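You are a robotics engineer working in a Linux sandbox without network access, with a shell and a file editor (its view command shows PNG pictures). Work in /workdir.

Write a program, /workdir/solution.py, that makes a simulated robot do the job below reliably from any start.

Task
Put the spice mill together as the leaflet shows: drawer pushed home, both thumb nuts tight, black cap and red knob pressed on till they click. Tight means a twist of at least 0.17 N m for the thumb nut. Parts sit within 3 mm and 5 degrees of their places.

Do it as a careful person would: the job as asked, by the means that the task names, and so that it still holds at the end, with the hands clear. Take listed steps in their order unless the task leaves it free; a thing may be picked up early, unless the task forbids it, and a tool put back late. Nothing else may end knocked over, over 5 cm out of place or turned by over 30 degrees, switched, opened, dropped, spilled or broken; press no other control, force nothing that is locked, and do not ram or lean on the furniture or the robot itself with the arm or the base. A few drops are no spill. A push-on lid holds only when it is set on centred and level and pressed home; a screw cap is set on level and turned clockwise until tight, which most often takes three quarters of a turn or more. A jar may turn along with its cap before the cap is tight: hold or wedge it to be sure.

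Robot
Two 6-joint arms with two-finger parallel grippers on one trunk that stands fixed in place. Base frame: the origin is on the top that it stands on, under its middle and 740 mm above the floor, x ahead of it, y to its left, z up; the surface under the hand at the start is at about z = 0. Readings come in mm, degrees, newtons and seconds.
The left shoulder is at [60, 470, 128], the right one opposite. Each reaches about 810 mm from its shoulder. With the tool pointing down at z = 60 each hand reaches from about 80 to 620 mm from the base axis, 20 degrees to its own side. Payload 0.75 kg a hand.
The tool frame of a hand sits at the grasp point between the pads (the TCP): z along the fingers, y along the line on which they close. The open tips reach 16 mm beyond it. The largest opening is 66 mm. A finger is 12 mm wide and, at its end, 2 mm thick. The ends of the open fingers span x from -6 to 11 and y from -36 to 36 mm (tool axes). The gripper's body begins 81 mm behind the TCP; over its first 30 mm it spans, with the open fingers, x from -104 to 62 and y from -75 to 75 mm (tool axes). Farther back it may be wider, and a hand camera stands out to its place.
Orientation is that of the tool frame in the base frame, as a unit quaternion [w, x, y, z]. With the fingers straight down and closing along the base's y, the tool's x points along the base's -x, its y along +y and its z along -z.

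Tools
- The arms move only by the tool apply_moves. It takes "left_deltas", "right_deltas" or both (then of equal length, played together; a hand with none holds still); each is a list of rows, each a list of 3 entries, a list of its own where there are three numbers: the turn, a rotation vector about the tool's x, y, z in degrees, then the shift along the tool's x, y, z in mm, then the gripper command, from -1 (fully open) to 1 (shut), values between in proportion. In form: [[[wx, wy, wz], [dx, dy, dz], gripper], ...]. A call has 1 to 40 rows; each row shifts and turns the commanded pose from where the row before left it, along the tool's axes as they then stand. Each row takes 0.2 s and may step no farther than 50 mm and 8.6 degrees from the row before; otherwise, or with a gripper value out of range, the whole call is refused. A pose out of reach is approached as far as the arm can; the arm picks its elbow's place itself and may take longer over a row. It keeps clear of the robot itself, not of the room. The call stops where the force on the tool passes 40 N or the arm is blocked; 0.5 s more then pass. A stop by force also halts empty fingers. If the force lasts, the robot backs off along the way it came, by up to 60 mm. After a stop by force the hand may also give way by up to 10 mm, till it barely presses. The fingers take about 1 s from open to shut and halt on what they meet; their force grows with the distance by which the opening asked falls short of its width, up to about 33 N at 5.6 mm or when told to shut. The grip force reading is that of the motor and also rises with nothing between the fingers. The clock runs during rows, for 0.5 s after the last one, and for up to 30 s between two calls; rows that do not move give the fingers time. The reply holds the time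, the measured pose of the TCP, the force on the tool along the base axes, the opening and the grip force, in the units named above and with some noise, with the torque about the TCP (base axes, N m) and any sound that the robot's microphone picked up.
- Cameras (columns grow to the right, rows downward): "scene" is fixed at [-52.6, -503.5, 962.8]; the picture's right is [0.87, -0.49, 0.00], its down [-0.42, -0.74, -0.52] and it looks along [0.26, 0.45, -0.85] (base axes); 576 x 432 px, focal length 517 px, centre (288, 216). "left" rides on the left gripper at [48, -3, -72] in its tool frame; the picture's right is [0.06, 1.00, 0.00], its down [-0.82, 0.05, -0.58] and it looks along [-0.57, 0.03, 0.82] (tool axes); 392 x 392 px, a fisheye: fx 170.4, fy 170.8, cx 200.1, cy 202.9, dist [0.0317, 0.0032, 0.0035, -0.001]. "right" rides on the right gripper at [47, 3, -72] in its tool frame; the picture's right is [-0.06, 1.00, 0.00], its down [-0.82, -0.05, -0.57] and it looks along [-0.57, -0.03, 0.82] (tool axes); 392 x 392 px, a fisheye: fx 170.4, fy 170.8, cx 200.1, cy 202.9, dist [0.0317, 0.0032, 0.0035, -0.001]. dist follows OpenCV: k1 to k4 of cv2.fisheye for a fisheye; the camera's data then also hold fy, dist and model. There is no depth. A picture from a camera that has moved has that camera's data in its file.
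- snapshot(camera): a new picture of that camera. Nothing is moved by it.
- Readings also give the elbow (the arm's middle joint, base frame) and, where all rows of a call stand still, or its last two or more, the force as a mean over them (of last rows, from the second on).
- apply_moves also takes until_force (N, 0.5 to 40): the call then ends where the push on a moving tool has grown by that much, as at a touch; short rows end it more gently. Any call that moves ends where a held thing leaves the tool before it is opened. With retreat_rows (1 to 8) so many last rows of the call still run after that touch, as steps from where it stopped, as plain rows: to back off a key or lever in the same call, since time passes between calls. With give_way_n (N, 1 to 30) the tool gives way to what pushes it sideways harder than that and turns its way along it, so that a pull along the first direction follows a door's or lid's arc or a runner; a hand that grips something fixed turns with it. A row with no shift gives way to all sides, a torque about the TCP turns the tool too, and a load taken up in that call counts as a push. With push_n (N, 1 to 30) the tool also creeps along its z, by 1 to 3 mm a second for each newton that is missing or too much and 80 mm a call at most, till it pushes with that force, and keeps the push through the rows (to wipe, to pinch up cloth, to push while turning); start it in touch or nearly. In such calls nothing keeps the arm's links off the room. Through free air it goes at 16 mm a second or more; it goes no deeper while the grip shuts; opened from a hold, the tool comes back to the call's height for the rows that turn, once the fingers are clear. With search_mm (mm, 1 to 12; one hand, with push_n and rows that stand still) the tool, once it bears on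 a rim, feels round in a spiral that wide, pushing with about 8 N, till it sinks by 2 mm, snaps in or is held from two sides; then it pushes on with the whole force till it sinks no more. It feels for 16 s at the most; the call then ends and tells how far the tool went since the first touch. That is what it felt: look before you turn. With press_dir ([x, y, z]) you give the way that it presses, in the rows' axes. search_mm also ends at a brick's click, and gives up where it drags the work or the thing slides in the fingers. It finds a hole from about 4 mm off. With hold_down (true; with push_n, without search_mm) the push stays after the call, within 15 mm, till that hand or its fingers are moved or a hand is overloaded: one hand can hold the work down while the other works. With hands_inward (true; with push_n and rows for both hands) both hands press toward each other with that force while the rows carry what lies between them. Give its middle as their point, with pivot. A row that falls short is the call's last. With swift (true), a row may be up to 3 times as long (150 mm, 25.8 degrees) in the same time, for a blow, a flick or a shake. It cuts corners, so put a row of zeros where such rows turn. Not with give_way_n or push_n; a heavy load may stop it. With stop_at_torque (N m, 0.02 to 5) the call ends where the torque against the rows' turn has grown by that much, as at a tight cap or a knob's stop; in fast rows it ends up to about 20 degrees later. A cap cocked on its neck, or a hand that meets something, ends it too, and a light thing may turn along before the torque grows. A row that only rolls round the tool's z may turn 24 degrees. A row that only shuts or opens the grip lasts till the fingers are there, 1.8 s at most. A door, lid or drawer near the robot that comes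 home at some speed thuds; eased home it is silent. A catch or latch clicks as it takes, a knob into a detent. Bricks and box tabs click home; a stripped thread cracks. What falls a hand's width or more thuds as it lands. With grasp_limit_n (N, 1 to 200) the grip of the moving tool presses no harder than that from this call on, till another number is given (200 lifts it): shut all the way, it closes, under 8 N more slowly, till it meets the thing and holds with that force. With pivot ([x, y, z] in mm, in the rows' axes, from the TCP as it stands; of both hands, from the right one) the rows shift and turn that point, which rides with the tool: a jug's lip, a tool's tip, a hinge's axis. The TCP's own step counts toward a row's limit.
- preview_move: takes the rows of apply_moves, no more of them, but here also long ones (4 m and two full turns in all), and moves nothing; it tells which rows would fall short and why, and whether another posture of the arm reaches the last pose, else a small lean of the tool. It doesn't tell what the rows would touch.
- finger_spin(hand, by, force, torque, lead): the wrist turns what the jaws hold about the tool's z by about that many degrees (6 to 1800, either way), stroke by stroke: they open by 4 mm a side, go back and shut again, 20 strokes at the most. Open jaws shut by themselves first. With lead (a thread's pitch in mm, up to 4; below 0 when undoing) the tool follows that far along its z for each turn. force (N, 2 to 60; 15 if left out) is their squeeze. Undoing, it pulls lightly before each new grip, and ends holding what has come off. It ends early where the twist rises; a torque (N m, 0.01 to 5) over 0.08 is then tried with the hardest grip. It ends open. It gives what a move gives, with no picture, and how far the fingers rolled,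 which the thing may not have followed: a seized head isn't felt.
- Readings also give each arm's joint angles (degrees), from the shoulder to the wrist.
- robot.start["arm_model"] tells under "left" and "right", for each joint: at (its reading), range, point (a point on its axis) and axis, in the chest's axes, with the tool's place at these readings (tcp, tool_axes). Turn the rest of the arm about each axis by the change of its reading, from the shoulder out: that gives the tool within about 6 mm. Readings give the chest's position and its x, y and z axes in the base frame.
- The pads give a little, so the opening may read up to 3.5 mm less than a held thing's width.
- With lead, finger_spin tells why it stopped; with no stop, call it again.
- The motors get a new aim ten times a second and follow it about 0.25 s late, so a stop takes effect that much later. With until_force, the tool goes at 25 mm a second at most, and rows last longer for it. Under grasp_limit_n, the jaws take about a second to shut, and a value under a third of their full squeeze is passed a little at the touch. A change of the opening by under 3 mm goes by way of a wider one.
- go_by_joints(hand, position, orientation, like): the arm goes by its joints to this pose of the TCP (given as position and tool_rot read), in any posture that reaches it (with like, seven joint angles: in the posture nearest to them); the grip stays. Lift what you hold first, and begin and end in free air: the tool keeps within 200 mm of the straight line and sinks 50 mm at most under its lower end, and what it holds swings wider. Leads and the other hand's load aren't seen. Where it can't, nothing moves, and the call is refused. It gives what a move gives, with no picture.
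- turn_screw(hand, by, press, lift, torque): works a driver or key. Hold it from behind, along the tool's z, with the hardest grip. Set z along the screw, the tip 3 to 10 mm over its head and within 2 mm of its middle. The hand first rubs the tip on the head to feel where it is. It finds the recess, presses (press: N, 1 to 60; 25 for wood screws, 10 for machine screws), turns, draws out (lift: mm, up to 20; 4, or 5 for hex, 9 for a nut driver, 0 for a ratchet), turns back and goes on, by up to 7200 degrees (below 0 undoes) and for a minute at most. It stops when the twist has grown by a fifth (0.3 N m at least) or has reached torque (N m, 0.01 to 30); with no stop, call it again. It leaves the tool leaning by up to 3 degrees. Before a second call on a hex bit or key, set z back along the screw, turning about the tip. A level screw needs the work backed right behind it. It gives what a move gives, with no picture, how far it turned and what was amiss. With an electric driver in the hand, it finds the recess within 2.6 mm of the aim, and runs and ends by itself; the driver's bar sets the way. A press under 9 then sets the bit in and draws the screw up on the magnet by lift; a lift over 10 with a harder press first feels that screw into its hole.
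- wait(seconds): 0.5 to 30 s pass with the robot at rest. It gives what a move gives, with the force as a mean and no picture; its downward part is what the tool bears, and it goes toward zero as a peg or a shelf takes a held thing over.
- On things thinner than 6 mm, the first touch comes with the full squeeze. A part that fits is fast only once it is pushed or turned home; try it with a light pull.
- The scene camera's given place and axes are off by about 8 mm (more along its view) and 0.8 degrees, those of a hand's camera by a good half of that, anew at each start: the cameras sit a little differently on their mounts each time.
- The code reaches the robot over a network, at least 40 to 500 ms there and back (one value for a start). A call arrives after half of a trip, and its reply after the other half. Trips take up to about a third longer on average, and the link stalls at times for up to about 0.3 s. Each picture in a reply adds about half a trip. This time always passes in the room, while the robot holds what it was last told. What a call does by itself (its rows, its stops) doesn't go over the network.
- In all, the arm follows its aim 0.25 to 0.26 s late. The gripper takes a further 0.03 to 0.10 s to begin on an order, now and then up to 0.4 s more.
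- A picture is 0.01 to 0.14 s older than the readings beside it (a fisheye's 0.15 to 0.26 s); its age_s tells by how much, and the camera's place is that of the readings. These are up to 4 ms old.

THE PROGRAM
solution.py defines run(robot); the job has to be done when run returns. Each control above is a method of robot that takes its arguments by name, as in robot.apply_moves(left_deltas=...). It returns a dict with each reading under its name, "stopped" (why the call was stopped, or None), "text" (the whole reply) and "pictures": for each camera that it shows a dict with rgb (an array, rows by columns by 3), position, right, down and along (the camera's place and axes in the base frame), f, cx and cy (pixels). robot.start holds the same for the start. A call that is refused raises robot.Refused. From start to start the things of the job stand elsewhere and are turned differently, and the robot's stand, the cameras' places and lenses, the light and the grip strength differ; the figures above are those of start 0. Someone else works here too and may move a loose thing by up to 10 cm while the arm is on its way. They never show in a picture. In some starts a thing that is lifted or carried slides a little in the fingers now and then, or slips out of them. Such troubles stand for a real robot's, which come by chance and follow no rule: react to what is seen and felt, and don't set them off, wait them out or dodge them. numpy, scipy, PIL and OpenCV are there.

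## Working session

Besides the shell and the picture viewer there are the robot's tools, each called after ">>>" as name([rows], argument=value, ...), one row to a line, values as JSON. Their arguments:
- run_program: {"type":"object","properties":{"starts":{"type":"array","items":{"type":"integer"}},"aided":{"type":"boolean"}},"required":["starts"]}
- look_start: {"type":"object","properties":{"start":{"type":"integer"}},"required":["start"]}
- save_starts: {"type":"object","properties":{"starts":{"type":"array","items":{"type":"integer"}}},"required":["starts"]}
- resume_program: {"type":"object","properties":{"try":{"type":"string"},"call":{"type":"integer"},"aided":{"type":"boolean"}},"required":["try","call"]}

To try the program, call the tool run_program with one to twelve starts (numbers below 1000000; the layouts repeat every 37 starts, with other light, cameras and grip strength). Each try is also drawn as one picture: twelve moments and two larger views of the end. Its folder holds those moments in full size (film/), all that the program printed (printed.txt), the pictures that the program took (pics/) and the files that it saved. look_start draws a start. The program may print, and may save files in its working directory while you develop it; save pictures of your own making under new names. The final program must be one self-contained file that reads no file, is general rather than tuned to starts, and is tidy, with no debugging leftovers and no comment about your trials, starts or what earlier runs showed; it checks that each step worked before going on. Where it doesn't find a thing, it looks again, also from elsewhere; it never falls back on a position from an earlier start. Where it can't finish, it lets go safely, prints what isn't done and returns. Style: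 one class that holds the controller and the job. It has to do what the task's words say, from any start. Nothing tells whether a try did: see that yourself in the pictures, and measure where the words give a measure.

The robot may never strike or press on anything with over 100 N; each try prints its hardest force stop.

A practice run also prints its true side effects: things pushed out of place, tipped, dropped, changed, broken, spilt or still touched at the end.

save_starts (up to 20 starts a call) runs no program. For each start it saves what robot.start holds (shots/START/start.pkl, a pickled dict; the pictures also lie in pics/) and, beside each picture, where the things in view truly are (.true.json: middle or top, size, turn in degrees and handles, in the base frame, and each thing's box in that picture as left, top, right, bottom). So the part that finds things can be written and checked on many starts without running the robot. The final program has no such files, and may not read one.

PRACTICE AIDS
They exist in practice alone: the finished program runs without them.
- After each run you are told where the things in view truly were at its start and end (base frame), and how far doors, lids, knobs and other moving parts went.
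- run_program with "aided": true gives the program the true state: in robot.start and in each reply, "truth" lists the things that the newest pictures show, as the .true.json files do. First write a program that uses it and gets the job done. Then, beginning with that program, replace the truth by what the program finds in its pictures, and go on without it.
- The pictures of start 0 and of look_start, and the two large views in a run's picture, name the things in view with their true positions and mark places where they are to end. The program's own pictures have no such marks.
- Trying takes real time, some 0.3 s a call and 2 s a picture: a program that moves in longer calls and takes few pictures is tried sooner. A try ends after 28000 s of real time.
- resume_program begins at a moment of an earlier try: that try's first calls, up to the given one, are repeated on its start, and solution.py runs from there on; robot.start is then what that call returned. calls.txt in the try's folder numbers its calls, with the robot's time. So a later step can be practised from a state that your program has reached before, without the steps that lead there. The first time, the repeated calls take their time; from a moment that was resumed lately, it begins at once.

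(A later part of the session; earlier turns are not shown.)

```bash
cd /workdir; cat src/j_plan.py src/n_drawer.py
```

```text
    # ------------------------------------------------------------ choosing a grasp

    def posture_costs(self, arm, tools, backs, width, but=(), room=0.2):
        """How awkward and how tight each pose of the tool is, with the way back from it."""
        costs, rows, joints = np.full(len(tools), np.inf), [], []
        for row in np.flatnonzero(tools[:, 2, 2] < -0.6):
            near = self.joints_for(arm, tools[row], 3.0)
            far = None if near is None else self.joints_for(arm, backs[row], 3.0)
            if far is not None and np.abs(far - near).max() < 60:
                rows.append(row)
                joints.append([near, (2 * near + far) / 3, far])
        if rows:
            q = np.array(joints)
            gaps = self.clearance(arm, q.reshape(-1, 6), width, but).reshape(-1, 3).min(1)
            awkward = (np.maximum(q[..., 2] - 135, 0) / 12 + np.maximum(q[..., 4] - 108, 0) / 8
                       + np.maximum(25 - q[..., 4], 0) / 8 + np.maximum(48 - q[..., 2], 0) / 10
                       + np.maximum(np.abs(q[..., 5]) - 140, 0) / 20) ** 2
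            tight = 0.5 * np.maximum(3.5 - gaps, 0) ** 2 + 0.05 * np.maximum(12 - gaps, 0)
            costs[rows] = np.where(gaps > room, awkward.max(1) + tight, np.inf)
        lean = np.degrees(np.arccos(np.clip(-tools[:, 2, 2], -1, 1)))
        return (costs + (lean / 25) ** 2 + arm.reluctance
                + self.whim * self.random.random(len(costs)))

    def grasps(self, part, place, leans):
        """Poses of the tool in the part's frame, raised where the tips would touch the floor."""
        tools = np.array([place @ pose(part.grip, part.frame @ hand_rotation(yaw, lean))
                          for lean in leans for yaw in part.yaws]) @ shift(-PAD_X, 0, -PAD_Z)
        half = opening_for(part) / 2
        tips = apply(tools, [(x, y, TIP) for x in (-1.1, 8.5)
                             for y in (-half - 6, -half, half, half + 6)])
        tools[:, 2, 3] += np.clip(2 - (tips[..., 2] - self.floor_at(tips)).min(1), part.rise, 5.5).round()
        return inv(place) @ tools

    def pick_costs(self, arm, part, place, grasps):
        tools = place @ grasps
        kept, part.place = part.place, place
        costs = self.posture_costs(arm, tools, tools @ shift(z=-APPROACH), opening_for(part))
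        part.place = kept
        end_on = (part.form is SPINDLE) * np.clip(grasps[:, 2, 0] - 0.1, 0, 0.3)
        tips = apply(grasps, [(x, side * (part.width / 2 + y), TIP) for x in (-1.1, 8.5)
                              for side in (-1, 1) for y in (2.5, 6, 10)])
        fouling = depth_in_shape(part.form, tips.reshape(-1, 3)).reshape(len(tips), -1).max(1)
        return costs + (tools[:, 2, 1] / 0.25) ** 2 + 20 * end_on + 2 * np.clip(fouling + 2, 0, 2)

    def put_costs(self, arm, part, goals, entries, grasps, room=0.2):
        """For each goal of the part and each grasp; entries are where the part comes from."""
        tools, backs = ((np.array(a)[:, None] @ grasps).reshape(-1, 4, 4) for a in (goals, entries))
        _, first, index = np.unique(np.round(tools.reshape(-1, 16) + 0.00123, 2), axis=0,
                                    return_index=True, return_inverse=True)
        costs = self.posture_costs(arm, tools[first], backs[first], part.width + 7, [part], room)
        return costs[index].reshape(len(goals), -1)

    def seat_of(self, part):
        return self.fixtures['mill'].place @ part.seat

    def seat_goals(self, part):
        """The ways that the part may sit on the mill, and where each one is entered."""
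        seat = self.seat_of(part)
        if part.form is DRAWER:
            return [seat @ shift(y=-DRAWER_LEFT_OUT)], [seat @ shift(0, -DRAWER_ENTRY, 6)]
        goals = [seat @ turn(Z * yaw) for yaw in range(0, 360, part.period or 15)]
        return goals, [goal @ shift(z=part.stops[0] + 20) for goal in goals]

    def best_move(self, part, goals, entries, later=None):
        """The cheapest arm, grasp and goal for taking the part to one of the goals;
        for goals on the table, later is what each one costs afterwards."""
        best, leans = Record(cost=np.inf), STEEP_LEANS if tilt_of(part.place) > 35 else LEANS
        grasps = self.grasps(part, part.place, leans)
        if later is not None:
            grasps = np.vstack([grasps, self.grasps(part, goals[0], leans)])
        for arm in self.arms:
            picks = self.pick_costs(arm, part, part.place, grasps)
            rows = np.flatnonzero(picks < picks.min() + 12)
            if len(rows):
                costs = self.put_costs(arm, part, goals, entries, grasps[rows]) + picks[rows]
                side_on = 20 * np.maximum(-grasps[rows, 2, 0] - 0.5, 0)
                costs = costs + (side_on if later is None else later[:, None])
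                goal, grasp = np.unravel_index(costs.argmin(), costs.shape)
                if costs.min() < best.cost:
                    best = Record(cost=costs.min(), arm=arm, grasp=grasps[rows[grasp]],
                                  goal=goals[goal], final=False)
        return best

    def free_places(self, part, rotations, most):
        """Places on the table or the crank board where the part, so turned, has room."""
        form, mill = part.form, self.fixtures['mill'].place
        spots = GROUND[60:165:11, 70:305:11].reshape(-1, 3)
        spots = spots[(self.floor_at(spots) < 11) & ~self.off_limits(spots + 30 * X)]
        if part.form is not DRAWER and not self.part(DRAWER).seated:
            spots = spots[norm(spots - apply(mill, -150 * Y), axis=1) > 70 + form.reach]
        things = [thing for thing in list(self.fixtures.values()) + self.parts
                  if thing is not part and thing.place is not None]
        taken = cKDTree(np.vstack([apply(thing.place, thing.form.points) for thing in things])[:, :2])
        outline = np.stack(np.meshgrid(*np.linspace(form.low, form.high, 5).T), -1).reshape(-1, 3)
        floors = self.floor_at(spots)[:, None] * Z
        places = np.vstack([pose(spots + floors) @ self.resting(form, 0 * Z, rotation)
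                            for rotation in rotations])
        room = taken.query(apply(places, outline)[..., :2], distance_upper_bound=30)[0].min(1)
        worth = np.minimum(room, 30) + self.random.uniform(0, 12, len(room))
        return [places[k] for k in np.argsort(-worth) if room[k] > 12][:most]

    def fringe_costs(self, places):
        """Costs of places from which a part that tips or rolls would soon be out of reach."""
        spots = np.array(places)[:, :2, 3]
        inner = np.min([norm(spots - arm.shoulder[:2], axis=1) for arm in self.arms], axis=0)
        return (np.maximum(260 - inner, 0) + np.maximum(200 - spots[:, 0], 0)) / 12

    def relay_move(self, part):
        """The best move to a free place from which the part can be taken to its seat."""
        period = part.period or 30
        places = self.free_places(part, [rot(Z * yaw) for yaw in range(0, period, 30)],
                                  200 if period == 360 else 25)
        if not places:
            return Record(cost=np.inf)
        later, grasps = np.full(len(places), np.inf), self.grasps(part, places[0], LEANS)
        for arm in self.arms:
            seats = self.put_costs(arm, part, *self.seat_goals(part), grasps).min(0)
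            rows = np.argsort(seats)[:min(40, np.isfinite(seats).sum())]
            if len(rows):
                later = np.minimum(later, [
                    (self.pick_costs(arm, part, place, grasps[rows]) + seats[rows]).min()
                    for place in places])
        later += self.fringe_costs(places) / 4
        rows = np.argsort(later)[:100 if period == 360 else 12]
        goals = [places[row] @ turn(Z * yaw) for row in rows for yaw in range(0, 360, period)]
        move = self.best_move(part, goals, shift(z=40) @ np.array(goals),
                              2 * np.repeat(later[rows], 360 // period))
        move.cost = move.cost / 2 + 3
        return move

    def aside_move(self, arm, part, grasp):
        """The best move to a free place with this grasp, leaving the part as upright as can be.

        A part that will not stand is laid down with its top toward the shoulder.
        """
        repose = SPINDLE_LYING if part.form is SPINDLE else 0
        slants = ([rot(X * side) for side in (-45, -35, -25, 0, 25, 35, 45)] if abs(grasp[2, 1]) > 0.7
                  else [rot(Y * lean) for lean in range(-50, 51, 5)])
        rotations = np.array([hand_rotation(yaw, 0) @ slant @ grasp[:3, :3].T
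                              for yaw in range(0, 360, 30) for slant in slants])
        odds = np.array([abs(tilt_of(rotation) - repose) for rotation in rotations])
        for band in range(0, 40, 11):
            chosen = rotations[np.abs(odds - odds.min() - band - 5) < 5.5]
            goals = np.array(self.free_places(part, chosen, 700) if len(chosen) else [])
            if len(goals):
                tilts = np.array([tilt_of(goal) for goal in goals])
                outward = (goals[:, :2, 2] * unit(goals[:, :2, 3] - arm.shoulder[:2])).sum(1)
                costs = (self.put_costs(arm, part, goals, shift(z=40) @ goals, grasp[None])[:, 0]
                         + np.abs(tilts - repose) / 4 + 5 * (tilts > 25) * (1 + outward)
                         + self.fringe_costs(goals))
                if np.isfinite(costs.min()):
                    return Record(cost=costs.min(), arm=arm, grasp=grasp, goal=goals[costs.argmin()],
                                  final=False)
        return Record(cost=np.inf)

    def tumble_move(self, part):
        """A move that leaves a part more upright, or better placed, than it lies."""
        moves = [Record(cost=np.inf)]
        tilt = tilt_of(part.place[:3, :3] @ part.frame)
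        for slant in range(45, -1, -9) if tilt > 45 else (0, 20, 40):
            grasps = self.grasps(part, part.place, (tilt - slant, slant - tilt))
            for arm in self.arms:
                picks = self.pick_costs(arm, part, part.place, grasps)
                for row in np.argsort(picks)[:min(2, np.isfinite(picks).sum())]:
                    moves.append(self.aside_move(arm, part, grasps[row]))
                    moves[-1].cost += picks[row]
            if sum(move.cost < 60 for move in moves) > 2:
                break
        return min(moves, key=lambda move: move.cost)

    def plan(self, part):
        """The part's next move: to its seat, or to a place from which that goes better."""
        vars(part).update(part.usual_hold)
        move = self.best_move(part, *self.seat_goals(part))
        move.final = True
        if move.cost > 4.5 + self.whim and part.form is not SPINDLE:
            move = min(move, self.relay_move(part), key=lambda move: move.cost)
        for way in [part.usual_hold] + other_holds(part):
            if np.isinf(move.cost):
                vars(part).update(way)
                move = self.tumble_move(part)
        if np.isinf(move.cost):
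            part.lost = True
            raise Trouble('no hand gets a hold of the %s' % part.name)
        self.note('plan', (move.cost, move.arm.name, move.final, np.degrees(np.arcsin(-move.grasp[2, 0]))))
        return move

    def share_out_nuts(self):
        """Gives each thumb nut the stud that it gets to best."""
        nuts = [part for part in self.parts if part.form is NUT]
        costs = []
        for _ in range(2):
            nuts[0].seat, nuts[1].seat = nuts[1].seat, nuts[0].seat
            costs.append(sum(min(self.best_move(nut, *self.seat_goals(nut)).cost, 8) for nut in nuts))
        if costs[0] < costs[1]:
            nuts[0].seat, nuts[1].seat = nuts[1].seat, nuts[0].seat

    # ------------------------------------------------------------ the drawer

    def clear_the_way(self, part):
        """Moves a part aside if it lies where the drawer has to pass."""
        self.put_aside()
        if part.lost:
            self.look_for(part)
        x, y, z = apply(inv(self.fixtures['mill'].place) @ part.place, part.form.points).T
        if np.any((np.abs(x) < 35) & (y > -190) & (y < -50) & (z > 16)):
            move = self.relay_move(part)
            if np.isfinite(move.cost):
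                self.pick(move.arm, part, move.grasp)
                self.set_down(move.arm, part, move.goal)

    def slide_in(self, drawer):
        """Slides the drawer into its slot, nose first, as far as the fingers have room."""
        arm, goal = self.fetch(drawer)
        entry = shift(0, -DRAWER_ENTRY, 0.8) @ turn(-2 * X, DRAWER_NOSE)
        self.travel(arm, self.tool_for(drawer, shift(0, -14, 36) @ entry))
        self.measure(arm, drawer, entry, 5)
        self.align(arm, drawer, entry, 1.0, DOWN_AND_IN, DRAWER_NOSE)
        for step in (shift(y=17) @ entry @ turn(X, DRAWER_NOSE), goal @ shift(z=0.8)):
            for _ in range(2):
                self.go_on(arm, self.tool_for(drawer, step))
                short = -self.measure(arm, drawer, step, 4)[1, 3]
                if short < 6:
                    break
            else:
                break
        if step[1, 3] - short < entry[1, 3] + 10:
            for back in (3, 10):
                self.relax(arm)
                self.glide(arm, self.tool_for(drawer, shift(y=-back) @ entry), 8)
            raise Trouble('the drawer does not go into its slot')
        self.leave(arm, drawer, shift(y=step[1, 3] - short))
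        self.inspect(self.look(arm), drawer, drawer.sits)

    def drawer_gap(self, drawer):
        """Looks how far the drawer stands out."""
        knob = apply(self.fixtures['mill'].place @ drawer.seat, DRAWER_KNOB)
        return self.inspect(self.peer(knob, 75), drawer, drawer.seat, reach=84)

    def push_stance(self, drawer, gap):
        """The arm and the stance that push the drawer in farthest, and the gap that is left."""
        for left in range(0, max(int(gap) - 8, 1), 12):
            with suppress(Trouble):
                return *self.stance_at(apply(drawer.seat, DRAWER_KNOB - (left + 5) * Y),
                                       range(0, 181, 15), LEANS, 0, [drawer], (PAD_X, 0, 6),
                                       back=(left - gap - 14) * Y), left
        raise Trouble('no hand gets at the drawer')

    def push_home(self, drawer):
        """Pushes on the drawer's knob with the shut fingers."""
        mill, gap, beyond = self.fixtures['mill'], (drawer.seat - drawer.sits)[1, 3], 3
        for _ in range(5):
            arm, stance, left = self.push_stance(drawer, gap)
            start = shift(y=left - gap - 9) @ stance
            self.take_turn(arm)
            self.set_opening(arm, 45)
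            self.travel(arm, mill.place @ shift(0, -12, 34) @ start)
            self.fit_mill(self.look(arm), 5)
            self.set_opening(arm, 0)
            self.reach(arm, mill.place @ start, mill.place[:3, :3] @ DOWN_AND_IN, 1.2)
            self.go_on(arm, mill.place @ shift(y=beyond * (left == 0)) @ stance)
            self.note('pushed', ((inv(mill.place @ stance) @ self.tool_at(arm))[:3, 3], arm.force))
            self.relax(arm)
            self.glide(arm, mill.place @ shift(0, -16, 16) @ stance, 10)
            drawer.sits = drawer.seat @ shift(y=-left)
            gap, beyond = self.drawer_gap(drawer), beyond + 3 * (left == 0)
            if gap < 2 and left == 0:
                return
        raise Trouble('the drawer does not go home')
```

```bash
cd /workdir; cat src/x_log.py src/x9.py mk.sh n.sh ed.py; cat b_crank.py; cat src/d_vis.py
```

```text
import time,pickle,os,glob,copy
np.set_printoptions(precision=2,suppress=True,linewidth=200)
class Logger:
    def __init__(s,robot):
        s.r=robot; s.start=robot.start; s.Refused=robot.Refused; s.calls=[]; s.log=[]; s.last=robot.start; s.tag=''; s.notes=[]; s.truth=robot.start.get('truth'); s.base=0; s.f=open('notes.txt','w')
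    def __getattr__(s,name):
        def call(**kw):
            t=time.time(); r=getattr(s.r,name)(**kw)
            lean={k:v for k,v in r.items() if k not in('pictures','truth')}
            s.calls.append((name,kw,lean,time.time()-t,s.tag))
            if name=='snapshot':
                s.log.append(dict(cam=kw['camera'],tag=s.tag,pic=r['pictures'][kw['camera']],truth=r.get('truth'),read={k:v for k,v in s.last.items() if k not in('pictures','truth')},call=len(s.calls)))
                s.truth=r.get('truth')
            elif 't' in r:
                s.last=r
                opts={k:v for k,v in kw.items() if 'deltas' not in k and name!='go_by_joints'}
                if r.get('stopped') or set(opts)-{'grasp_limit_n'} or any(w in r['text'].lower() for w in('sound','heard','click','thud')):
                    s.say('   call',s.base+len(s.calls),name,opts,'STOP',r.get('stopped'),'|',' / '.join(l for l in r['text'].split('\n') if not l.startswith(('left_','right_','chest','t:'))))
            return r
        return call
    def say(s,*a): print(*a,file=s.f,flush=True)
    def save(s): pickle.dump(dict(log=s.log,calls=s.calls,start=dict(s.start),notes=s.notes,base=s.base),open('log.pkl','wb'))
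TRUE={'drawer':'mill drawer','ring burr':'ring burr','spindle':'burr spindle','hopper':'copper hopper','bridge':'mill bridge','thumb nut':'thumb nut','spacer':'spacer collar','crank':'mill crank','red knob':'crank knob','black cap':'spindle cap'}
FORMS={k:v for k,v in globals().items() if isinstance(v,Record) and hasattr(v,'solids')}
class P(pickle.Pickler):
    def persistent_id(s,o):
        if isinstance(o,Logger): return 'robot'
        if isinstance(o,Record):
            for k,v in FORMS.items():
                if v is o: return k
class U(pickle.Unpickler):
    def persistent_load(s,k): return s.robot if k=='robot' else FORMS[k]
def rel_truth(truth,name):
    if not truth: return ''
    mill=[t for t in truth if 'body' in t['name']]
    if not mill: return ''
    M=pose([*mill[0]['centre'][:2],0],rot(Z*mill[0]['yaw']))@shift(0,27.5)
    return ' '.join(f"true{apply(inv(M),t['centre']).round(1)} y{wrap(t['yaw']-mill[0]['yaw']):.0f} t{t['tilt']}" for t in truth if t['name']==TRUE[name] and norm(apply(inv(M),t['centre'])[:2])<170)
def off_truth(truth,part):
    ts=[t for t in truth or [] if t['name']==TRUE[part.name]]
    if not ts: return ''
    c=apply(part.place,part.form.middle); t=min(ts,key=lambda t:norm(c-t['centre']))
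    return f" err{(c-t['centre']).round()} T{t['tilt']}"+(f" y{wrap(heading(part.place[:3,0])-t['yaw'],part.period):.0f}" if part.period else '')
class Dev(MillAssembler):
    def note(s,what,value,part=None,place=None):
        if place is not None:
            kept,part.place=part.place,place; s.note(what,value,part); part.place=kept; return
        if what=='TROUBLE':
            s.troubles=getattr(s,'troubles',0)+1
            import sys,traceback
            if not isinstance(sys.exc_info()[1],Trouble): s.robot.say('TROUBLE-BUG',traceback.format_exc()[-700:])
            if s.troubles>16: s.robot.say('TROUBLE',value); raise RuntimeError('too many troubles')
        lg=s.robot; f=lambda v: ' '.join(map(f,v)) if isinstance(v,tuple) else ('%.2f'%v if isinstance(v,float) else str(v))
        o=f'{lg.base+len(lg.calls)} p{len(lg.log)-1} {lg.last["t"]:.0f}s {part.name if part else ""} {what} {f(value)}'
        if part is not None:
            if part.place is not None and not part.seated: o+=f' @{apply(part.place,part.form.middle).round(1)} t{tilt_of(part.place):.1f}'+off_truth(lg.truth,part)
            elif part.held is not None and part.place is None: o+=f' held{apply(part.held,part.grip).round(1)} ax{np.degrees(part.held[:2,2]).round(1)} '+rel_truth(lg.truth,part.name)
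            else: o+=' '+rel_truth(lg.truth,part.name)
        lg.say(o)
        if lg.log:
            arm=s.arms[lg.log[-1]['cam']=='right']
            if lg.log[-1]['call']==len(lg.calls):
                cam=s.tool_at(arm)@arm.mount; key=lambda form:[k for k,v in FORMS.items() if v is form][0]
                lg.log[-1]['shapes']=[(key(t.form),inv(cam)@t.place) for t in s.parts+[s.fixtures['mill']] if t.place is not None]+([(key(arm.holding.form),inv(arm.mount)@arm.holding.held)] if arm.holding else [])
                lg.log[-1].update(mount=arm.mount,camera=cam,tag=what)
    def checkpoint(s,name):
        views,s.views=s.views,[]
        with open(f'ck_{name}.pkl','wb') as f: P(f).dump((vars(s),s.robot.base+len(s.robot.calls)))
        s.views=views; s.robot.say('CHECKPOINT',name,s.robot.base+len(s.robot.calls))
    @classmethod
    def restore(cls,lg,run,name):
        with open(glob.glob(f'/workdir/runs/{run}/ck_{name}.pkl')[0],'rb') as f: u=U(f); u.robot=lg; d,lg.base=u.load()
        m=cls.__new__(cls); vars(m).update(d)
        for p,q in zip(m.parts,part_list()): vars(p).update({k:v for k,v in vars(q).items() if k not in('place','held','seated','move','lost','done','seat','holder')})
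        m.whim=0.0; m.troubles=0
        for a in m.arms: a.reluctance=0.0
        return m
    def true_parts(s,truth):
        for name,tn in TRUE.items():
            ts=[t for t in truth if t['name']==tn]
            for part,t in zip([p for p in s.parts if p.name==name],ts):
                part.place=pose(t['centre'],rot(Z*t['yaw']))@shift(*-part.form.middle)
    def install(s,part):
        s.robot.say('=====',part.name); super().install(part); s.checkpoint(str([p is part for p in s.parts].index(True)+1))
    def prepare_table(s):
        if not s.parts[0].place is None: return
        super().prepare_table(); s.checkpoint('0')
def guarded(f):
    def run(robot):
        import traceback
        lg=Logger(robot); t0=time.time()
        try: f(lg)
        except Exception: lg.say(traceback.format_exc()[-900:]); print('CRASH')
        finally: lg.say('END t',lg.last['t'],'cpu',round(time.process_time()),'real',round(time.time()-t0),'in calls',round(sum(c[3] for c in lg.calls)),'MB',__import__('resource').getrusage(0).ru_maxrss//1024); lg.save()
    return run


@guarded
def run(lg):
    Dev(lg).run()
#!/bin/bash
# mk.sh TAIL... : concatenates the final pieces and the given dev pieces
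cd /workdir/src; cat [a-w]_*.py "$@" > ../solution.py; python3 -m py_compile ../solution.py
#!/bin/bash
# n.sh RUN [start] : notes without noise
cat /workdir/runs/$(printf %03d ${1%%.*})_start${2:-*}/notes.txt | grep -v '  reach' | sed -E 's/\| (left|right) joints allow[^/]*//; s/ \/ stopped in row.*//; s/; the commanded pose.*got//; s/; the commanded pose is now the measured one//; s/the force on the tool changed by as much as was asked/FORCE/; s/STOP None//; s/apply_moves //; s/, .press_dir.: \[[^]]*\]//; s/stopped in row ([0-9]+) \((left|right) hand\)/r\1/; s/  +/ /g' | grep -vE "^ call [0-9]+ \{[^}]*\} *$" | cut -c1-${W:-210}
"""rep(file, old, new): exact single replacement in src/"""
def rep(f,a,b):
    import glob
    p=glob.glob(f'/workdir/src/{f}*.py')[0]; s=open(p).read()
    assert s.count(a)==1,(f,s.count(a),a[:60]); open(p,'w').write(s.replace(a,b))
def cut(f,a,b,new):
    """replaces from the start of a up to the start of b (None: the end)"""
    import glob
    p=glob.glob(f'/workdir/src/{f}*.py')[0]; s=open(p).read()
    assert s.count(a)==1,(f,s.count(a),a); i=s.index(a); j=len(s) if b is None else s.index(b,i+1); open(p,'w').write(s[:i]+new+s[j:])
from bench import *
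rows=[]; MillAssembler.fit_crank.__globals__["CRANK_SEEN"]=-1
for c in items('knob (measure|inspect)|cap (measure|inspect)|crank inspect'):
    if not re.match(sys.argv[1],c['run']): continue
    m,p,v=state(c); l=c['l']; T={t['name']:t for t in l['truth'] or []}
    if 'mill crank' not in T or 'spice mill body' not in T: continue
    crank,knob=m.part(CRANK),m.part(KNOB)
    if c['name']=='crank' and not c['last']: continue
    if c['what']=='measure': v.arm.holding=p; p.held=l['mount']@l['shapes'][-1][1]; p.place=None
    elif p is knob: knob.seated=True; knob.sits=knob.seat; m.move_mill(c['mill'])
    try: ms=m.fit_mill(v,5)
    except Trouble: print(c['run'],c['i'],'mill lost'); continue
    out=[]; m.note=lambda w,val,*a: out.append(val)
    t0=time.time(); m.fit_crank(v,range(0,360,8)); dt=time.time()-t0
    b=T['spice mill body']; M=pose([*b['centre'][:2],0],rot(Z*b['yaw']))@shift(0,27.5); ty=wrap(T['mill crank']['yaw']-b['yaw']); 
    best=out[0]; err=apply(crank.sits,CRANK.middle)-apply(inv(M),T['mill crank']['centre'])
    out.clear(); m.fit_crank(v,[y for y in range(0,360,8) if abs(wrap(y-ty))>25]); 
    rows.append((best[0],wrap(best[1]-ty),out[0][0],*err))
    if abs(rows[-1][1])>2.6 or best[0]<.45 or out[0][0]>best[0]-.1: print(c['run'],c['i'],c['name'],c['what'],'mill %.2f'%ms,np.round(rows[-1],2),'true',ty,'false at %.0f'%out[0][1],'%.1fs'%dt)
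r=np.array(rows); print(len(r),'merit pct',np.percentile(r[:,0],[2,10,50]),'false',np.percentile(r[:,2],[50,90,100]),'yaw sd',np.std(np.clip(r[:,1],-4,4)),'err',np.median(r[:,3:],0),np.std(np.clip(r[:,3:],-4,4),0))


# ---------------------------------------------------------------- pictures

def lens_of(picture):
    k = np.asarray(picture.get('dist', np.zeros(4)), float)
    return Record(focal=np.array([picture['f'], picture.get('fy', picture['f'])]), k=k,
                  centre=np.array([picture['cx'], picture['cy']]),
                  fisheye=picture.get('model') == 'fisheye')


def bent(lens, theta):
    if not lens.fisheye:
        return np.tan(np.minimum(theta, 1.5))
    k, t = lens.k, theta * theta
    return theta * (1 + t * (k[0] + t * (k[1] + t * (k[2] + t * k[3]))))


def project(lens, points):
    """Pixels of points given in the camera's frame."""
    r = np.hypot(points[..., 0], points[..., 1]) + 1e-9
    scale = bent(lens, np.minimum(np.arctan2(r, points[..., 2]), 1.7)) / r
    return points[..., :2] * scale[..., None] * lens.focal + lens.centre


def rays(lens, pixels):
    """Unit directions of pixels in the camera's frame."""
    flat = (np.asarray(pixels, float) - lens.centre) / lens.focal
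    r = norm(flat, axis=-1, keepdims=True) + 1e-9
    table = np.linspace(0, 1.5, 600)
    theta = np.interp(r, bent(lens, table), table)
    return np.concatenate([flat / r * np.sin(theta), np.cos(theta)], -1)


def sample(image, pixels):
    """Bilinear values of an image at an array of pixels; zero outside."""
    flat = pixels.reshape(-1, 2).astype(np.float32)
    count = len(flat)
    flat = np.vstack([flat, np.zeros((-count % 512 or 512, 2), np.float32)])
    values = cv2.remap(image, flat.reshape(-1, 512, 2), None, cv2.INTER_LINEAR)
    values = values.reshape(len(flat), -1)[:count]
    return values.reshape(pixels.shape[:-1] + image.shape[2:])


def prepare(picture):
    """A view: a picture's colours and gradients, with its lens."""
    rgb = picture['rgb'].astype(np.float32) / 255
    lab = cv2.cvtColor(rgb, cv2.COLOR_RGB2Lab)
    soft = cv2.GaussianBlur(lab, (0, 0), 0.6)
    gx = cv2.Scharr(soft, cv2.CV_32F, 1, 0) / 32
    gy = cv2.Scharr(soft, cv2.CV_32F, 0, 1) / 32
    tensor = np.dstack([(gx * gx - gy * gy).sum(2), 2 * (gx * gy).sum(2),
                        (gx * gx + gy * gy).sum(2)])
    lens = lens_of(picture)
    rows, columns = np.indices(lab.shape[:2])
    radius = np.hypot(columns - lens.centre[0], rows - lens.centre[1])
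    free = (radius < 192 if lens.fisheye else radius >= 0).astype(np.float32)
    return Record(rgb=rgb, gx=gx, gy=gy, tensor=tensor, lens=lens, free=free, fields={})


def edge_field(view, blur):
    """Edge direction, as a doubled angle, weighted by how clear the edge is."""
    if blur not in view.fields:
        field = view.tensor[..., :2] / (view.tensor[..., 2:] + 4.0) * view.free[..., None]
        view.fields[blur] = cv2.GaussianBlur(field, (0, 0), blur) if blur else field
    return view.fields[blur]


def visible_edges(view, form, place, covers=(), most=None):
    """Edge points and tangents of a shape at a place in the camera's frame that show there."""
    eye = inv(place)[:3, 3]
    points, tangents = edges_seen_from(form, eye)
    if most:
        keep = slice(None, None, 1 + len(points) // most)
    else:
        keep = sample(view.free, project(view.lens, apply(place, points))) > 0.9
    points, tangents = points[keep], tangents[keep]
    keep = ~hidden_by(form, points, eye)
    for other, other_place in covers:
        back = inv(other_place)
        keep[keep] = ~hidden_by(other, apply(back @ place, points[keep]), back[:3, 3])
    return points[keep], tangents[keep]


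def image_normals(lens, points, tangents):
    """Pixels and edge normals for points and tangents in the camera's frame, and how much
    of the tangent's length shows."""
    pixels = project(lens, points)
    along = project(lens, points + 0.1 * tangents) - pixels
    length = norm(along, axis=-1)
    shown = length * norm(points, axis=-1) / (0.1 * lens.focal[0])
    along = along / np.maximum(length, 1e-9)[..., None]
    return pixels, np.stack([along[..., 1], -along[..., 0]], -1), np.minimum(shown, 1)


def edge_support(view, pixels, normals, blur):
    """From -1 to 1: whether the picture has an edge there that runs the same way."""
    field = sample(edge_field(view, blur), pixels)
    nx, ny = normals[..., 0], normals[..., 1]
    return field[..., 0] * (nx * nx - ny * ny) + field[..., 1] * 2 * nx * ny


def outline_scores(view, form, places, blur, covers=()):
    """For a stack of like places in the camera's frame: the edges' support, and their count."""
    points, tangents = visible_edges(view, form, places[0], covers, 120)
    _, normals, shown = image_normals(view.lens, apply(places[0], points),
                                      tangents @ places[0][:3, :3].T)
    pixels = project(view.lens, apply(places, points).astype(np.float32))
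    return (edge_support(view, pixels, normals, blur) @ shown, sample(view.free, pixels) @ shown)


def edge_peaks(view, pixels, normals, reach):
    """Offsets and strengths of the edges that cross each normal within reach."""
    offsets = np.arange(-np.ceil(reach), np.ceil(reach) + 0.1, 0.5)
    at = pixels[:, None] + offsets[:, None] * normals[:, None]
    gx, gy = sample(view.gx, at), sample(view.gy, at)
    nx, ny = normals[:, 0, None, None], normals[:, 1, None, None]
    across = ((gx * nx + gy * ny) ** 2).sum(2)
    along = ((gx * ny - gy * nx) ** 2).sum(2)
    size = np.sqrt(across)
    before, here, after = size[:, :-2], size[:, 1:-1], size[:, 2:]
    where = offsets[1:-1] + 0.25 * (after - before) / np.maximum(2 * here - before - after, 1e-6)
    clear = np.maximum(across - 3 * along, 0) / (across + 3.0) * (size / (size + 6.0)) ** 0.5
    peak = (here > before) & (here >= after)
    return np.where(peak, where, 0), clear[:, 1:-1] * peak * sample(view.free, at)[:, 1:-1]


def evidence(view, form, place, covers=()):
    """How much of a shape's outline the picture bears out, by length and in every direction."""
    points, tangents = visible_edges(view, form, place, covers)
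    if len(points) < 10:
        return 0.0
    pixels, normals, shown = image_normals(view.lens, apply(place, points),
                                           tangents @ place[:3, :3].T)
    where, strength = edge_peaks(view, pixels, normals, 3)
    support = (strength * np.exp(-0.5 * (where / 0.9) ** 2)).max(1)
    scale = view.lens.focal[0] / norm(apply(place, form.middle))
    step = form.spacing * scale
    apart = pixels[:, None] - pixels
    crowd = np.exp(-0.5 * (((apart * normals).sum(2) / 1.2) ** 2 + (norm(apart, axis=2) / step) ** 2))
    length = 2.5 * step / crowd.sum(1) * np.minimum(1, 2 * shown)
    spread = (normals.T * length) @ normals + 1e-6 * np.eye(2)
    weakest = np.linalg.eigvals(np.linalg.solve(spread, (normals.T * length * support) @ normals))
    return float(length @ (support - 0.12) / (3.2 * scale * (form.high - form.low).sum())
                 + 0.4 * weakest.real.min())


def fit_edges(items, layout, sigma, reaches=(4, 3, 2, 1.5, 1.2), start=None):
    """Finds the numbers x for which the models' edges best lie on those in the pictures.

    items are (view, shape, covers); layout(x) gives each item's place in its camera's
    frame, covers are (shape, place) in the same frame, and sigma is the spread of x round zero.
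    """
    sigma = np.asarray(sigma, float)
    x = np.zeros(len(sigma)) if start is None else np.array(start, float)
    prior = np.diag(sigma ** -2.0)
    steps = np.diag(np.minimum(sigma, 1.0) * 0.02)
    edges, information, support, counts = None, prior, [], []
    for stage, reach in enumerate(reaches):
        places = layout(x)
        if stage % 2 == 0:
            edges = [visible_edges(view, form, place, covers)
                     for (view, form, covers), place in zip(items, places)]
        moved = [layout(x + step) for step in steps]
        slopes, wheres, strengths, counts = [], [], [], []
        for i, ((view, _, _), (points, tangents)) in enumerate(zip(items, edges)):
            inside = apply(places[i], points)
            pixels, normals, shown = image_normals(view.lens, inside,
                                                   tangents @ places[i][:3, :3].T)
            others = np.array([apply(m[i], points) for m in moved])
            slopes.append(((project(view.lens, others) - pixels) * normals).sum(2).T
                          / np.diag(steps))
            where, strength = edge_peaks(view, pixels, normals, 1.5 * reach + 1)
            wheres.append(where)
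            strengths.append(strength * np.minimum(1, 1.5 * shown)[:, None])
            counts.append(len(points))
        slope, where, strength = np.vstack(slopes), np.vstack(wheres), np.vstack(strengths)
        change = np.zeros(len(x))
        for width in reach * np.array([1.0, 0.8, 0.65, 0.5, 0.5]):
            miss = where - (slope @ change)[:, None]
            liking = strength * np.exp(-0.5 * (miss / width) ** 2)
            support = liking.max(1, initial=0)
            sharp = liking ** 3
            target = (sharp * where).sum(1) / (sharp.sum(1) + 1e-12)
            weight = support / max(0.6, width) ** 2
            information = (slope.T * weight) @ slope + prior
            change = np.linalg.solve(information, slope.T @ (weight * target) - prior @ x)
        x = x + change
    parts = np.split(support, np.cumsum(counts)[:-1])
    return Record(x=x, score=float(support.sum() / (len(support) + 5)), information=information,
                  scores=[float(p.sum() / (len(p) + 5)) for p in parts], counts=counts,
                  oddness=float(x @ prior @ x))
```

```bash
cd /workdir; cat bench.py b_ins.py b_held.py; sed -n '/def peer/,/^    def [a-z_]*(.*):$/p' src/i_find.py | head -60; ls /tmp/bench | wc -l; ls runs | tail -14
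```

```text
"""logged pictures at the mill with the state before each: build with python3 bench.py"""
from off import *
import re,os,io,copy
def mill_before(d,i):
    for l in d['log'][i-1::-1]:
        if 'shapes' in l: return l['camera']@[p for k,p in l['shapes'] if k=='MILL'][0]
def state(c):
    u=U(io.BytesIO(c['ck'])); u.robot=None; v,_=u.load(); m=Dev.__new__(Dev); vars(m).update(v); m.note=lambda *a:None
    m.robot=Replay(dict(start=None)); m.d=dict(log=[c['l']]); m.move_mill(c['mill'])
    return m,m.parts[c['k']],logged_view(m,0)
def items(what): 
    for f in sorted(glob.glob('/tmp/bench/*.pkl')):
        for c in pickle.load(open(f,'rb')):
            if re.search(what,c['name']+' '+c['what']): yield c
if __name__=='__main__':
    os.makedirs('/tmp/bench',exist_ok=True)
    for f in sorted(glob.glob('runs/%s_*/notes.txt'%sys.argv[1])):
        run=f.split('/')[1]; r,s=run.split('_start'); out=[]; ck=None; d=None
        for l in open(f):
            if l.startswith('CHECKPOINT'): ck=l.split()[1]; blob=open(f'runs/{run}/ck_{ck}.pkl','rb').read()
            mt=re.match(r'\d+ p(\d+) \S+ ([a-z ]+) (inspect|measure|held|check|shut) (.*)',l)
            if mt and ck and ck.isdigit():
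                d=d or load(f'{int(r)}.{s}'); i=int(mt[1]); e=d['log'][i]
                names=[p.name for p in part_list()]; k=int(ck) if int(ck)<11 else names.index(mt[2])
                if mt[2]!=names[k] or 'shapes' not in e: continue
                e={k:v for k,v in e.items()}; e['pic']={k:v for k,v in e['pic'].items()}
                out.append(dict(run=f'{int(r)}.{s}',i=i,name=mt[2],what=mt[3],line=l.strip(),k=k,last=ck=='11',ck=blob,l=e,mill=mill_before(d,i)))
        pickle.dump(out,open(f'/tmp/bench/{run}.pkl','wb')); print(run,len(out),end='; ')
from bench import *
from collections import defaultdict
SEAT={'drawer':-16.5,'ring burr':80,'spindle':117,'hopper':103.7,'bridge':131.5,'spacer':144.2,'crank':163.5,'red knob':175,'black cap':175.5}
rows=defaultdict(list)
for c in items('(drawer|burr|spindle|hopper|bridge|spacer|crank|knob|cap) inspect'):
    m,p,v=state(c); ts=[np.array(t.split(),float) for t in re.findall(r'true\[(.*?)\]',c['line'])]
    if not ts: continue
    old=float(re.search(r'inspect (\S+)',c['line'])[1]); fin=c['l']['shapes']; key=[k for k,f in FORMS.items() if f is p.form][0]
    was=inv([q for k,q in fin if k=='MILL'][0])@[q for k,q in fin if k==key][0]
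    goal=p.seat@turn(Z*heading(was[:3,0])); reach=6
    if p.form is CRANK: goal=turn(Z*heading(was[:3,0]))@p.seat
    if p.form is KNOB: m.turn_crank(heading(ts[0])); goal=p.seat
    if p.form is DRAWER: goal,reach=p.seat,84
    try: m.fit_seated(v,p,goal,reach)
    except Trouble: print('lost',c['run'],c['i'],c['name']); continue
    sc=[]; m.note=lambda w,val,*a: sc.append(val[0]); m.fit_seated(v,p,goal,reach)
    k=1 if p.form is DRAWER else 2
    rows[c['name']+' last'*c['last']].append((old,sc[0],apply(was,p.form.middle)[k]-ts[0][k],apply(p.sits,p.form.middle)[k]-ts[0][k],
        *( (heading(was[:3,0])-heading(ts[0]),heading(p.sits[:3,0])-heading(ts[0])) if p.form is CRANK else (0,0))))
    if abs(rows[c['name']+' last'*c['last']][-1][3])>3 or sc[0]<.17: print(c['run'],c['i'],c['name'],np.round(rows[c['name']+' last'*c['last']][-1],2))
for n,r in rows.items():
    r=np.array(r); f=lambda k,q,d=1:np.percentile(r[:,k],q).round(d)
    print(n.ljust(12),len(r),'score',f(0,[0,50],2),f(1,[0,50],2),'err',f(2,[0,50,100]),f(3,[0,50,100]),*((f(4,[0,50,100]),f(5,[0,50,100])) if 'crank' in n else ()))
from bench import *
"""fit_held from the logged previous estimate: lateral error at the first alignments"""
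import collections
R=collections.defaultdict(list); prev=None
for c in items('(drawer|burr|hopper|bridge|nut|spacer|crank|knob|cap) (held|measure)'):
    if not re.match(sys.argv[1],c['run']): continue
    l=c['l']; H=l['mount']@l['shapes'][-1][1]
    if c['what']=='measure' and prev is not None and prev[0]==(c['run'],c['name']):
        m,p,v=state(c); v.arm.holding=p; p.place=None; p.usual_fit=prev[2]; p.known_pitch=p.form is not DRAWER; p.askew=False
        M=l['camera']@[q for k,q in l['shapes'] if k=='MILL'][0]; out=[]
        for cov in (0,1):
            p.held=prev[1].copy()
            if not cov: m.covers=lambda *a:[]
            else: del m.covers
            w=[]; m.note=lambda *a:w.append(a)
            s=m.fit_held(v,p,1.0); est=apply(inv(M)@l['camera']@inv(l['mount'])@p.held,p.form.middle)
            tr=min((np.array(a.split(),float) for a in re.findall(r'true\[(.*?)\]',c['line'])),key=lambda e:norm(e-est),default=None)
            if tr is not None: out+= [s,min(norm((est-tr)[:2]),6),min(abs(est-tr)[2],6),len(w)]
        if out: R[c['name']].append(out)
        prev=(prev[0],H,prev[2])
    else: prev=((c['run'],c['name']),H,float(re.search(r'(held|measure) (\S+)',c['line'])[2]))
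for k,r in R.items(): print(k.ljust(10),len(r),np.mean(r,0))
    def peer(self, point, distance, besides=None):
        """A view of a point from a hand that hovers over it; besides is a view to differ from."""
        tools = np.array([pose(point, hand_rotation(yaw, lean)) @ shift(z=-distance - more)
                          for more in (0, 35, 80) for lean in (0, 25) for yaw in range(0, 360, 30)])
        options = []
        for arm in self.free_arms():
            costs = self.posture_costs(arm, tools, tools @ shift(z=-15), 66, room=15)
            for tool, cost in zip(tools, costs):
                eye = (tool @ arm.mount)[:3, 3]
                if np.isfinite(cost):
                    cost += 30 * self.behind_mill([point], tool @ arm.mount)[0]
                    cost += norm(eye - point) / 40 + norm(self.joints_for(arm, tool) - arm.q) / 150
                    if besides is not None:
                        cost += 9 * (arm is not besides.arm) - norm(eye - besides.camera[:3, 3]) / 35
                    options.append((cost, arm, tool))
        if not options:
            raise Trouble('no hand can look there')
        _, arm, tool = min(options, key=lambda option: option[0])
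        self.take_turn(arm)
        self.set_opening(arm, 66)
        self.travel(arm, tool)
        return self.look(arm)

    def recognise(self, part, views, lead, reach):
31
040_start5
040_start8
041_start12
041_start16
041_start22
041_start24
041_start5
041_start8
042_start27
042_start28
042_start29
042_start30
042_start31
042_start32
```

```bash
cd /workdir; cat src/i_find.py | sed -n '120,252p'
```

```text
                                       if not self.behind_mill([spot], view.camera)[0]], spot, 3)
            if (near and not self.is_taken(spot, part)
                    and off_colour(part, self.tones(near, spot + patch, 4)).min() < 4 + 5 * (form is SPINDLE)):
                found = self.scan(near[:2], form, self.stances(part, spot, tilts),
                                  *((form.reach // 4 * 4 - 4, 4) if form.reach > 40 else (21, 3)))
                rough += [(self.merit(near, part, score, place) + bonus - 0.05 * rank, bonus, place, near)
                          for rank, (score, place) in enumerate(found[:3])]
        rough.sort(key=lambda lead: -lead[0])
        leads = []
        for _, bonus, place, near in rough[:14]:
            merit, place = self.polish(near, part, place)
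            middle = apply(place, form.middle)
            if merit + bonus > -0.05 and not self.is_taken(middle, part):
                misses = sum(norm((middle - blank)[:2]) < 30 for blank in part.blanks)
                leads.append((merit + bonus - 0.1 * misses, middle, place))
        leads.sort(key=lambda lead: -lead[0])
        return [place for k, (_, middle, place) in enumerate(leads)
                if all(norm(middle - other[1]) > 25 for other in leads[:k])]

    def peer(self, point, distance, besides=None):
        """A view of a point from a hand that hovers over it; besides is a view to differ from."""
        tools = np.array([pose(point, hand_rotation(yaw, lean)) @ shift(z=-distance - more)
                          for more in (0, 35, 80) for lean in (0, 25) for yaw in range(0, 360, 30)])
        options = []
        for arm in self.free_arms():
            costs = self.posture_costs(arm, tools, tools @ shift(z=-15), 66, room=15)
            for tool, cost in zip(tools, costs):
                eye = (tool @ arm.mount)[:3, 3]
                if np.isfinite(cost):
                    cost += 30 * self.behind_mill([point], tool @ arm.mount)[0]
                    cost += norm(eye - point) / 40 + norm(self.joints_for(arm, tool) - arm.q) / 150
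                    if besides is not None:
                        cost += 9 * (arm is not besides.arm) - norm(eye - besides.camera[:3, 3]) / 35
                    options.append((cost, arm, tool))
        if not options:
            raise Trouble('no hand can look there')
        _, arm, tool = min(options, key=lambda option: option[0])
        self.take_turn(arm)
        self.set_opening(arm, 66)
        self.travel(arm, tool)
        return self.look(arm)

    def recognise(self, part, views, lead, reach):
        """How the part lies near a lead, judged from close views; with the merit."""
        form, point = part.form, apply(lead, part.form.middle)
        fits = [self.polish(views, part, lead)]
        for tilt in range(0, 181, 30):
            if tilt == 0 or part.lost or not part.period or max(fit[0] for fit in fits) < 0.2:
                found = self.scan(views, form, self.stances(part, point, [tilt]), reach, 3)
                fits += [self.polish(views, part, place) for _, place in found[:2]]
        for flip in part.flips + part.flips[:-1]:
            fits.append(self.polish(views, part, max(fits, key=lambda fit: fit[0])[1] @ flip))
        merit, place = max(fits, key=lambda fit: fit[0])
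        if (form is SPACER or form is BRIDGE) and tilt_of(place) > 90:
            place = place @ turn(180 * X, form.middle)
        return merit, place

    def confirm(self, part, lead):
        """Looks at a lead from two sides; if the part is there, notes how it lies."""
        part.place, form = lead, part.form
        above = apply(lead, form.points)[:, 2].max() - apply(lead, form.middle)[2]
        views = [self.peer(apply(lead, form.middle), above + 58)]
        merit, place = self.recognise(part, views, lead, 18)
        self.note('first', merit, part, place)
        if merit > 0.06:
            views.append(self.peer(apply(place, form.middle), above + 30, views[0]))
            merit, place = self.recognise(part, views, place, 6)
            self.note('second', merit, part, place)
            place = self.unsunk(form, place, views[1], 1.5)
        found = (merit > (0.1 if form is SPINDLE else 0.17)
                 and not self.is_taken(apply(place, form.middle), part))
        if found and form is SPINDLE and part.holder is not None and tilt_of(place) < 10:
            upright = self.fixtures['works board'].place @ part.holder
            if norm(apply(upright, part.grip) - apply(place, part.grip)) < 20:
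                place = upright
        part.place, part.lost = place if found else None, not found
        part.blanks = [] if found else part.blanks + [apply(lead, form.middle)]
        return found

    def leads_in(self, views, part, most, tilts=(0, 90, 180)):
        """Places that look like the part: first those that other things do not explain."""
        spots = self.spots(views, 150)
        yield from self.search(part, [self.unexplained(view, part) for view in views], spots, tilts)[:most]
        yield from self.search(part, views, spots, tilts)[:most - 1]

    def locate(self, part, leads):
        """Finds the part: at one of the leads, else round about, else anywhere on the table."""
        if any(self.confirm(part, lead) for lead in leads[:3]):
            return
        if leads:
            point = apply(leads[0], part.form.middle) * (1, 1, 0)
            views = [self.peer(point, 170)]
            views.append(self.peer(point, 170, views[0]))
            if any(self.confirm(part, lead) for lead in self.leads_in(views, part, 2)):
                return
        height = 200 + 30 * self.part(SPINDLE).seated
        views = [view for arm in self.free_arms() for view in self.look_around(arm, height)]
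        if not any(self.confirm(part, lead) for lead in self.leads_in(views, part, 3)):
            raise Trouble('the %s is nowhere to be seen' % part.name)

    def look_for(self, part):
        """Finds a part that has been let go or moved, beginning where it was last."""
        leads = []
        if part.place is not None:
            leads = [self.resting(part.form, apply(part.place, part.form.middle), part.place[:3, :3])]
        self.locate(part, leads)

    def find_parts(self):
        """Picks the parts out of the survey, the large ones first, and looks at each closely."""
        spots, leads = self.spots(self.views, 0), []
        for part in sorted(self.parts, key=lambda part: (part.holder is None, -part.form.reach)):
            if part.holder is None:
                found = self.search(part, self.views, spots, (0,) if part.period else (0, 80))
            else:
                found = [self.fixtures['works board'].place @ part.holder]
            part.place = found[0] if found else None
            leads.append((part, found))
        leads.sort(key=lambda entry: -entry[1][0][1, 3] if entry[1] else np.inf)
        for part, found in leads:
            self.locate(part, found)

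    def find_mill(self):
        """Finds the mill again after it has been moved."""
        mill = self.fixtures['mill']
        arm = max(self.free_arms(), key=lambda arm: arm.side * mill.place[1, 3])
        views = self.nearest_views(self.look_around(arm, 240), apply(mill.place, 40 * Z), 4)
        start = pose(mill.place[:3, 3] * (1, 1, 0), rot(Z * heading(mill.place[:3, 0])))
        places = [start @ turn(Z * yaw) for yaw in range(-32, 33, 8)]
        found = [self.home_in(views, MILL, place, np.array([3, 3, 0, 0, 0, 3]), 2.0, 200)
                 for _, place in self.scan(views, MILL, places, 115, 5)[:4]]
        self.move_mill(max(found, key=lambda entry: entry[1])[0])
        self.fit_mill(self.peer(apply(mill.place, 155 * Z), 75), 8)
        self.mill_lost = False
```

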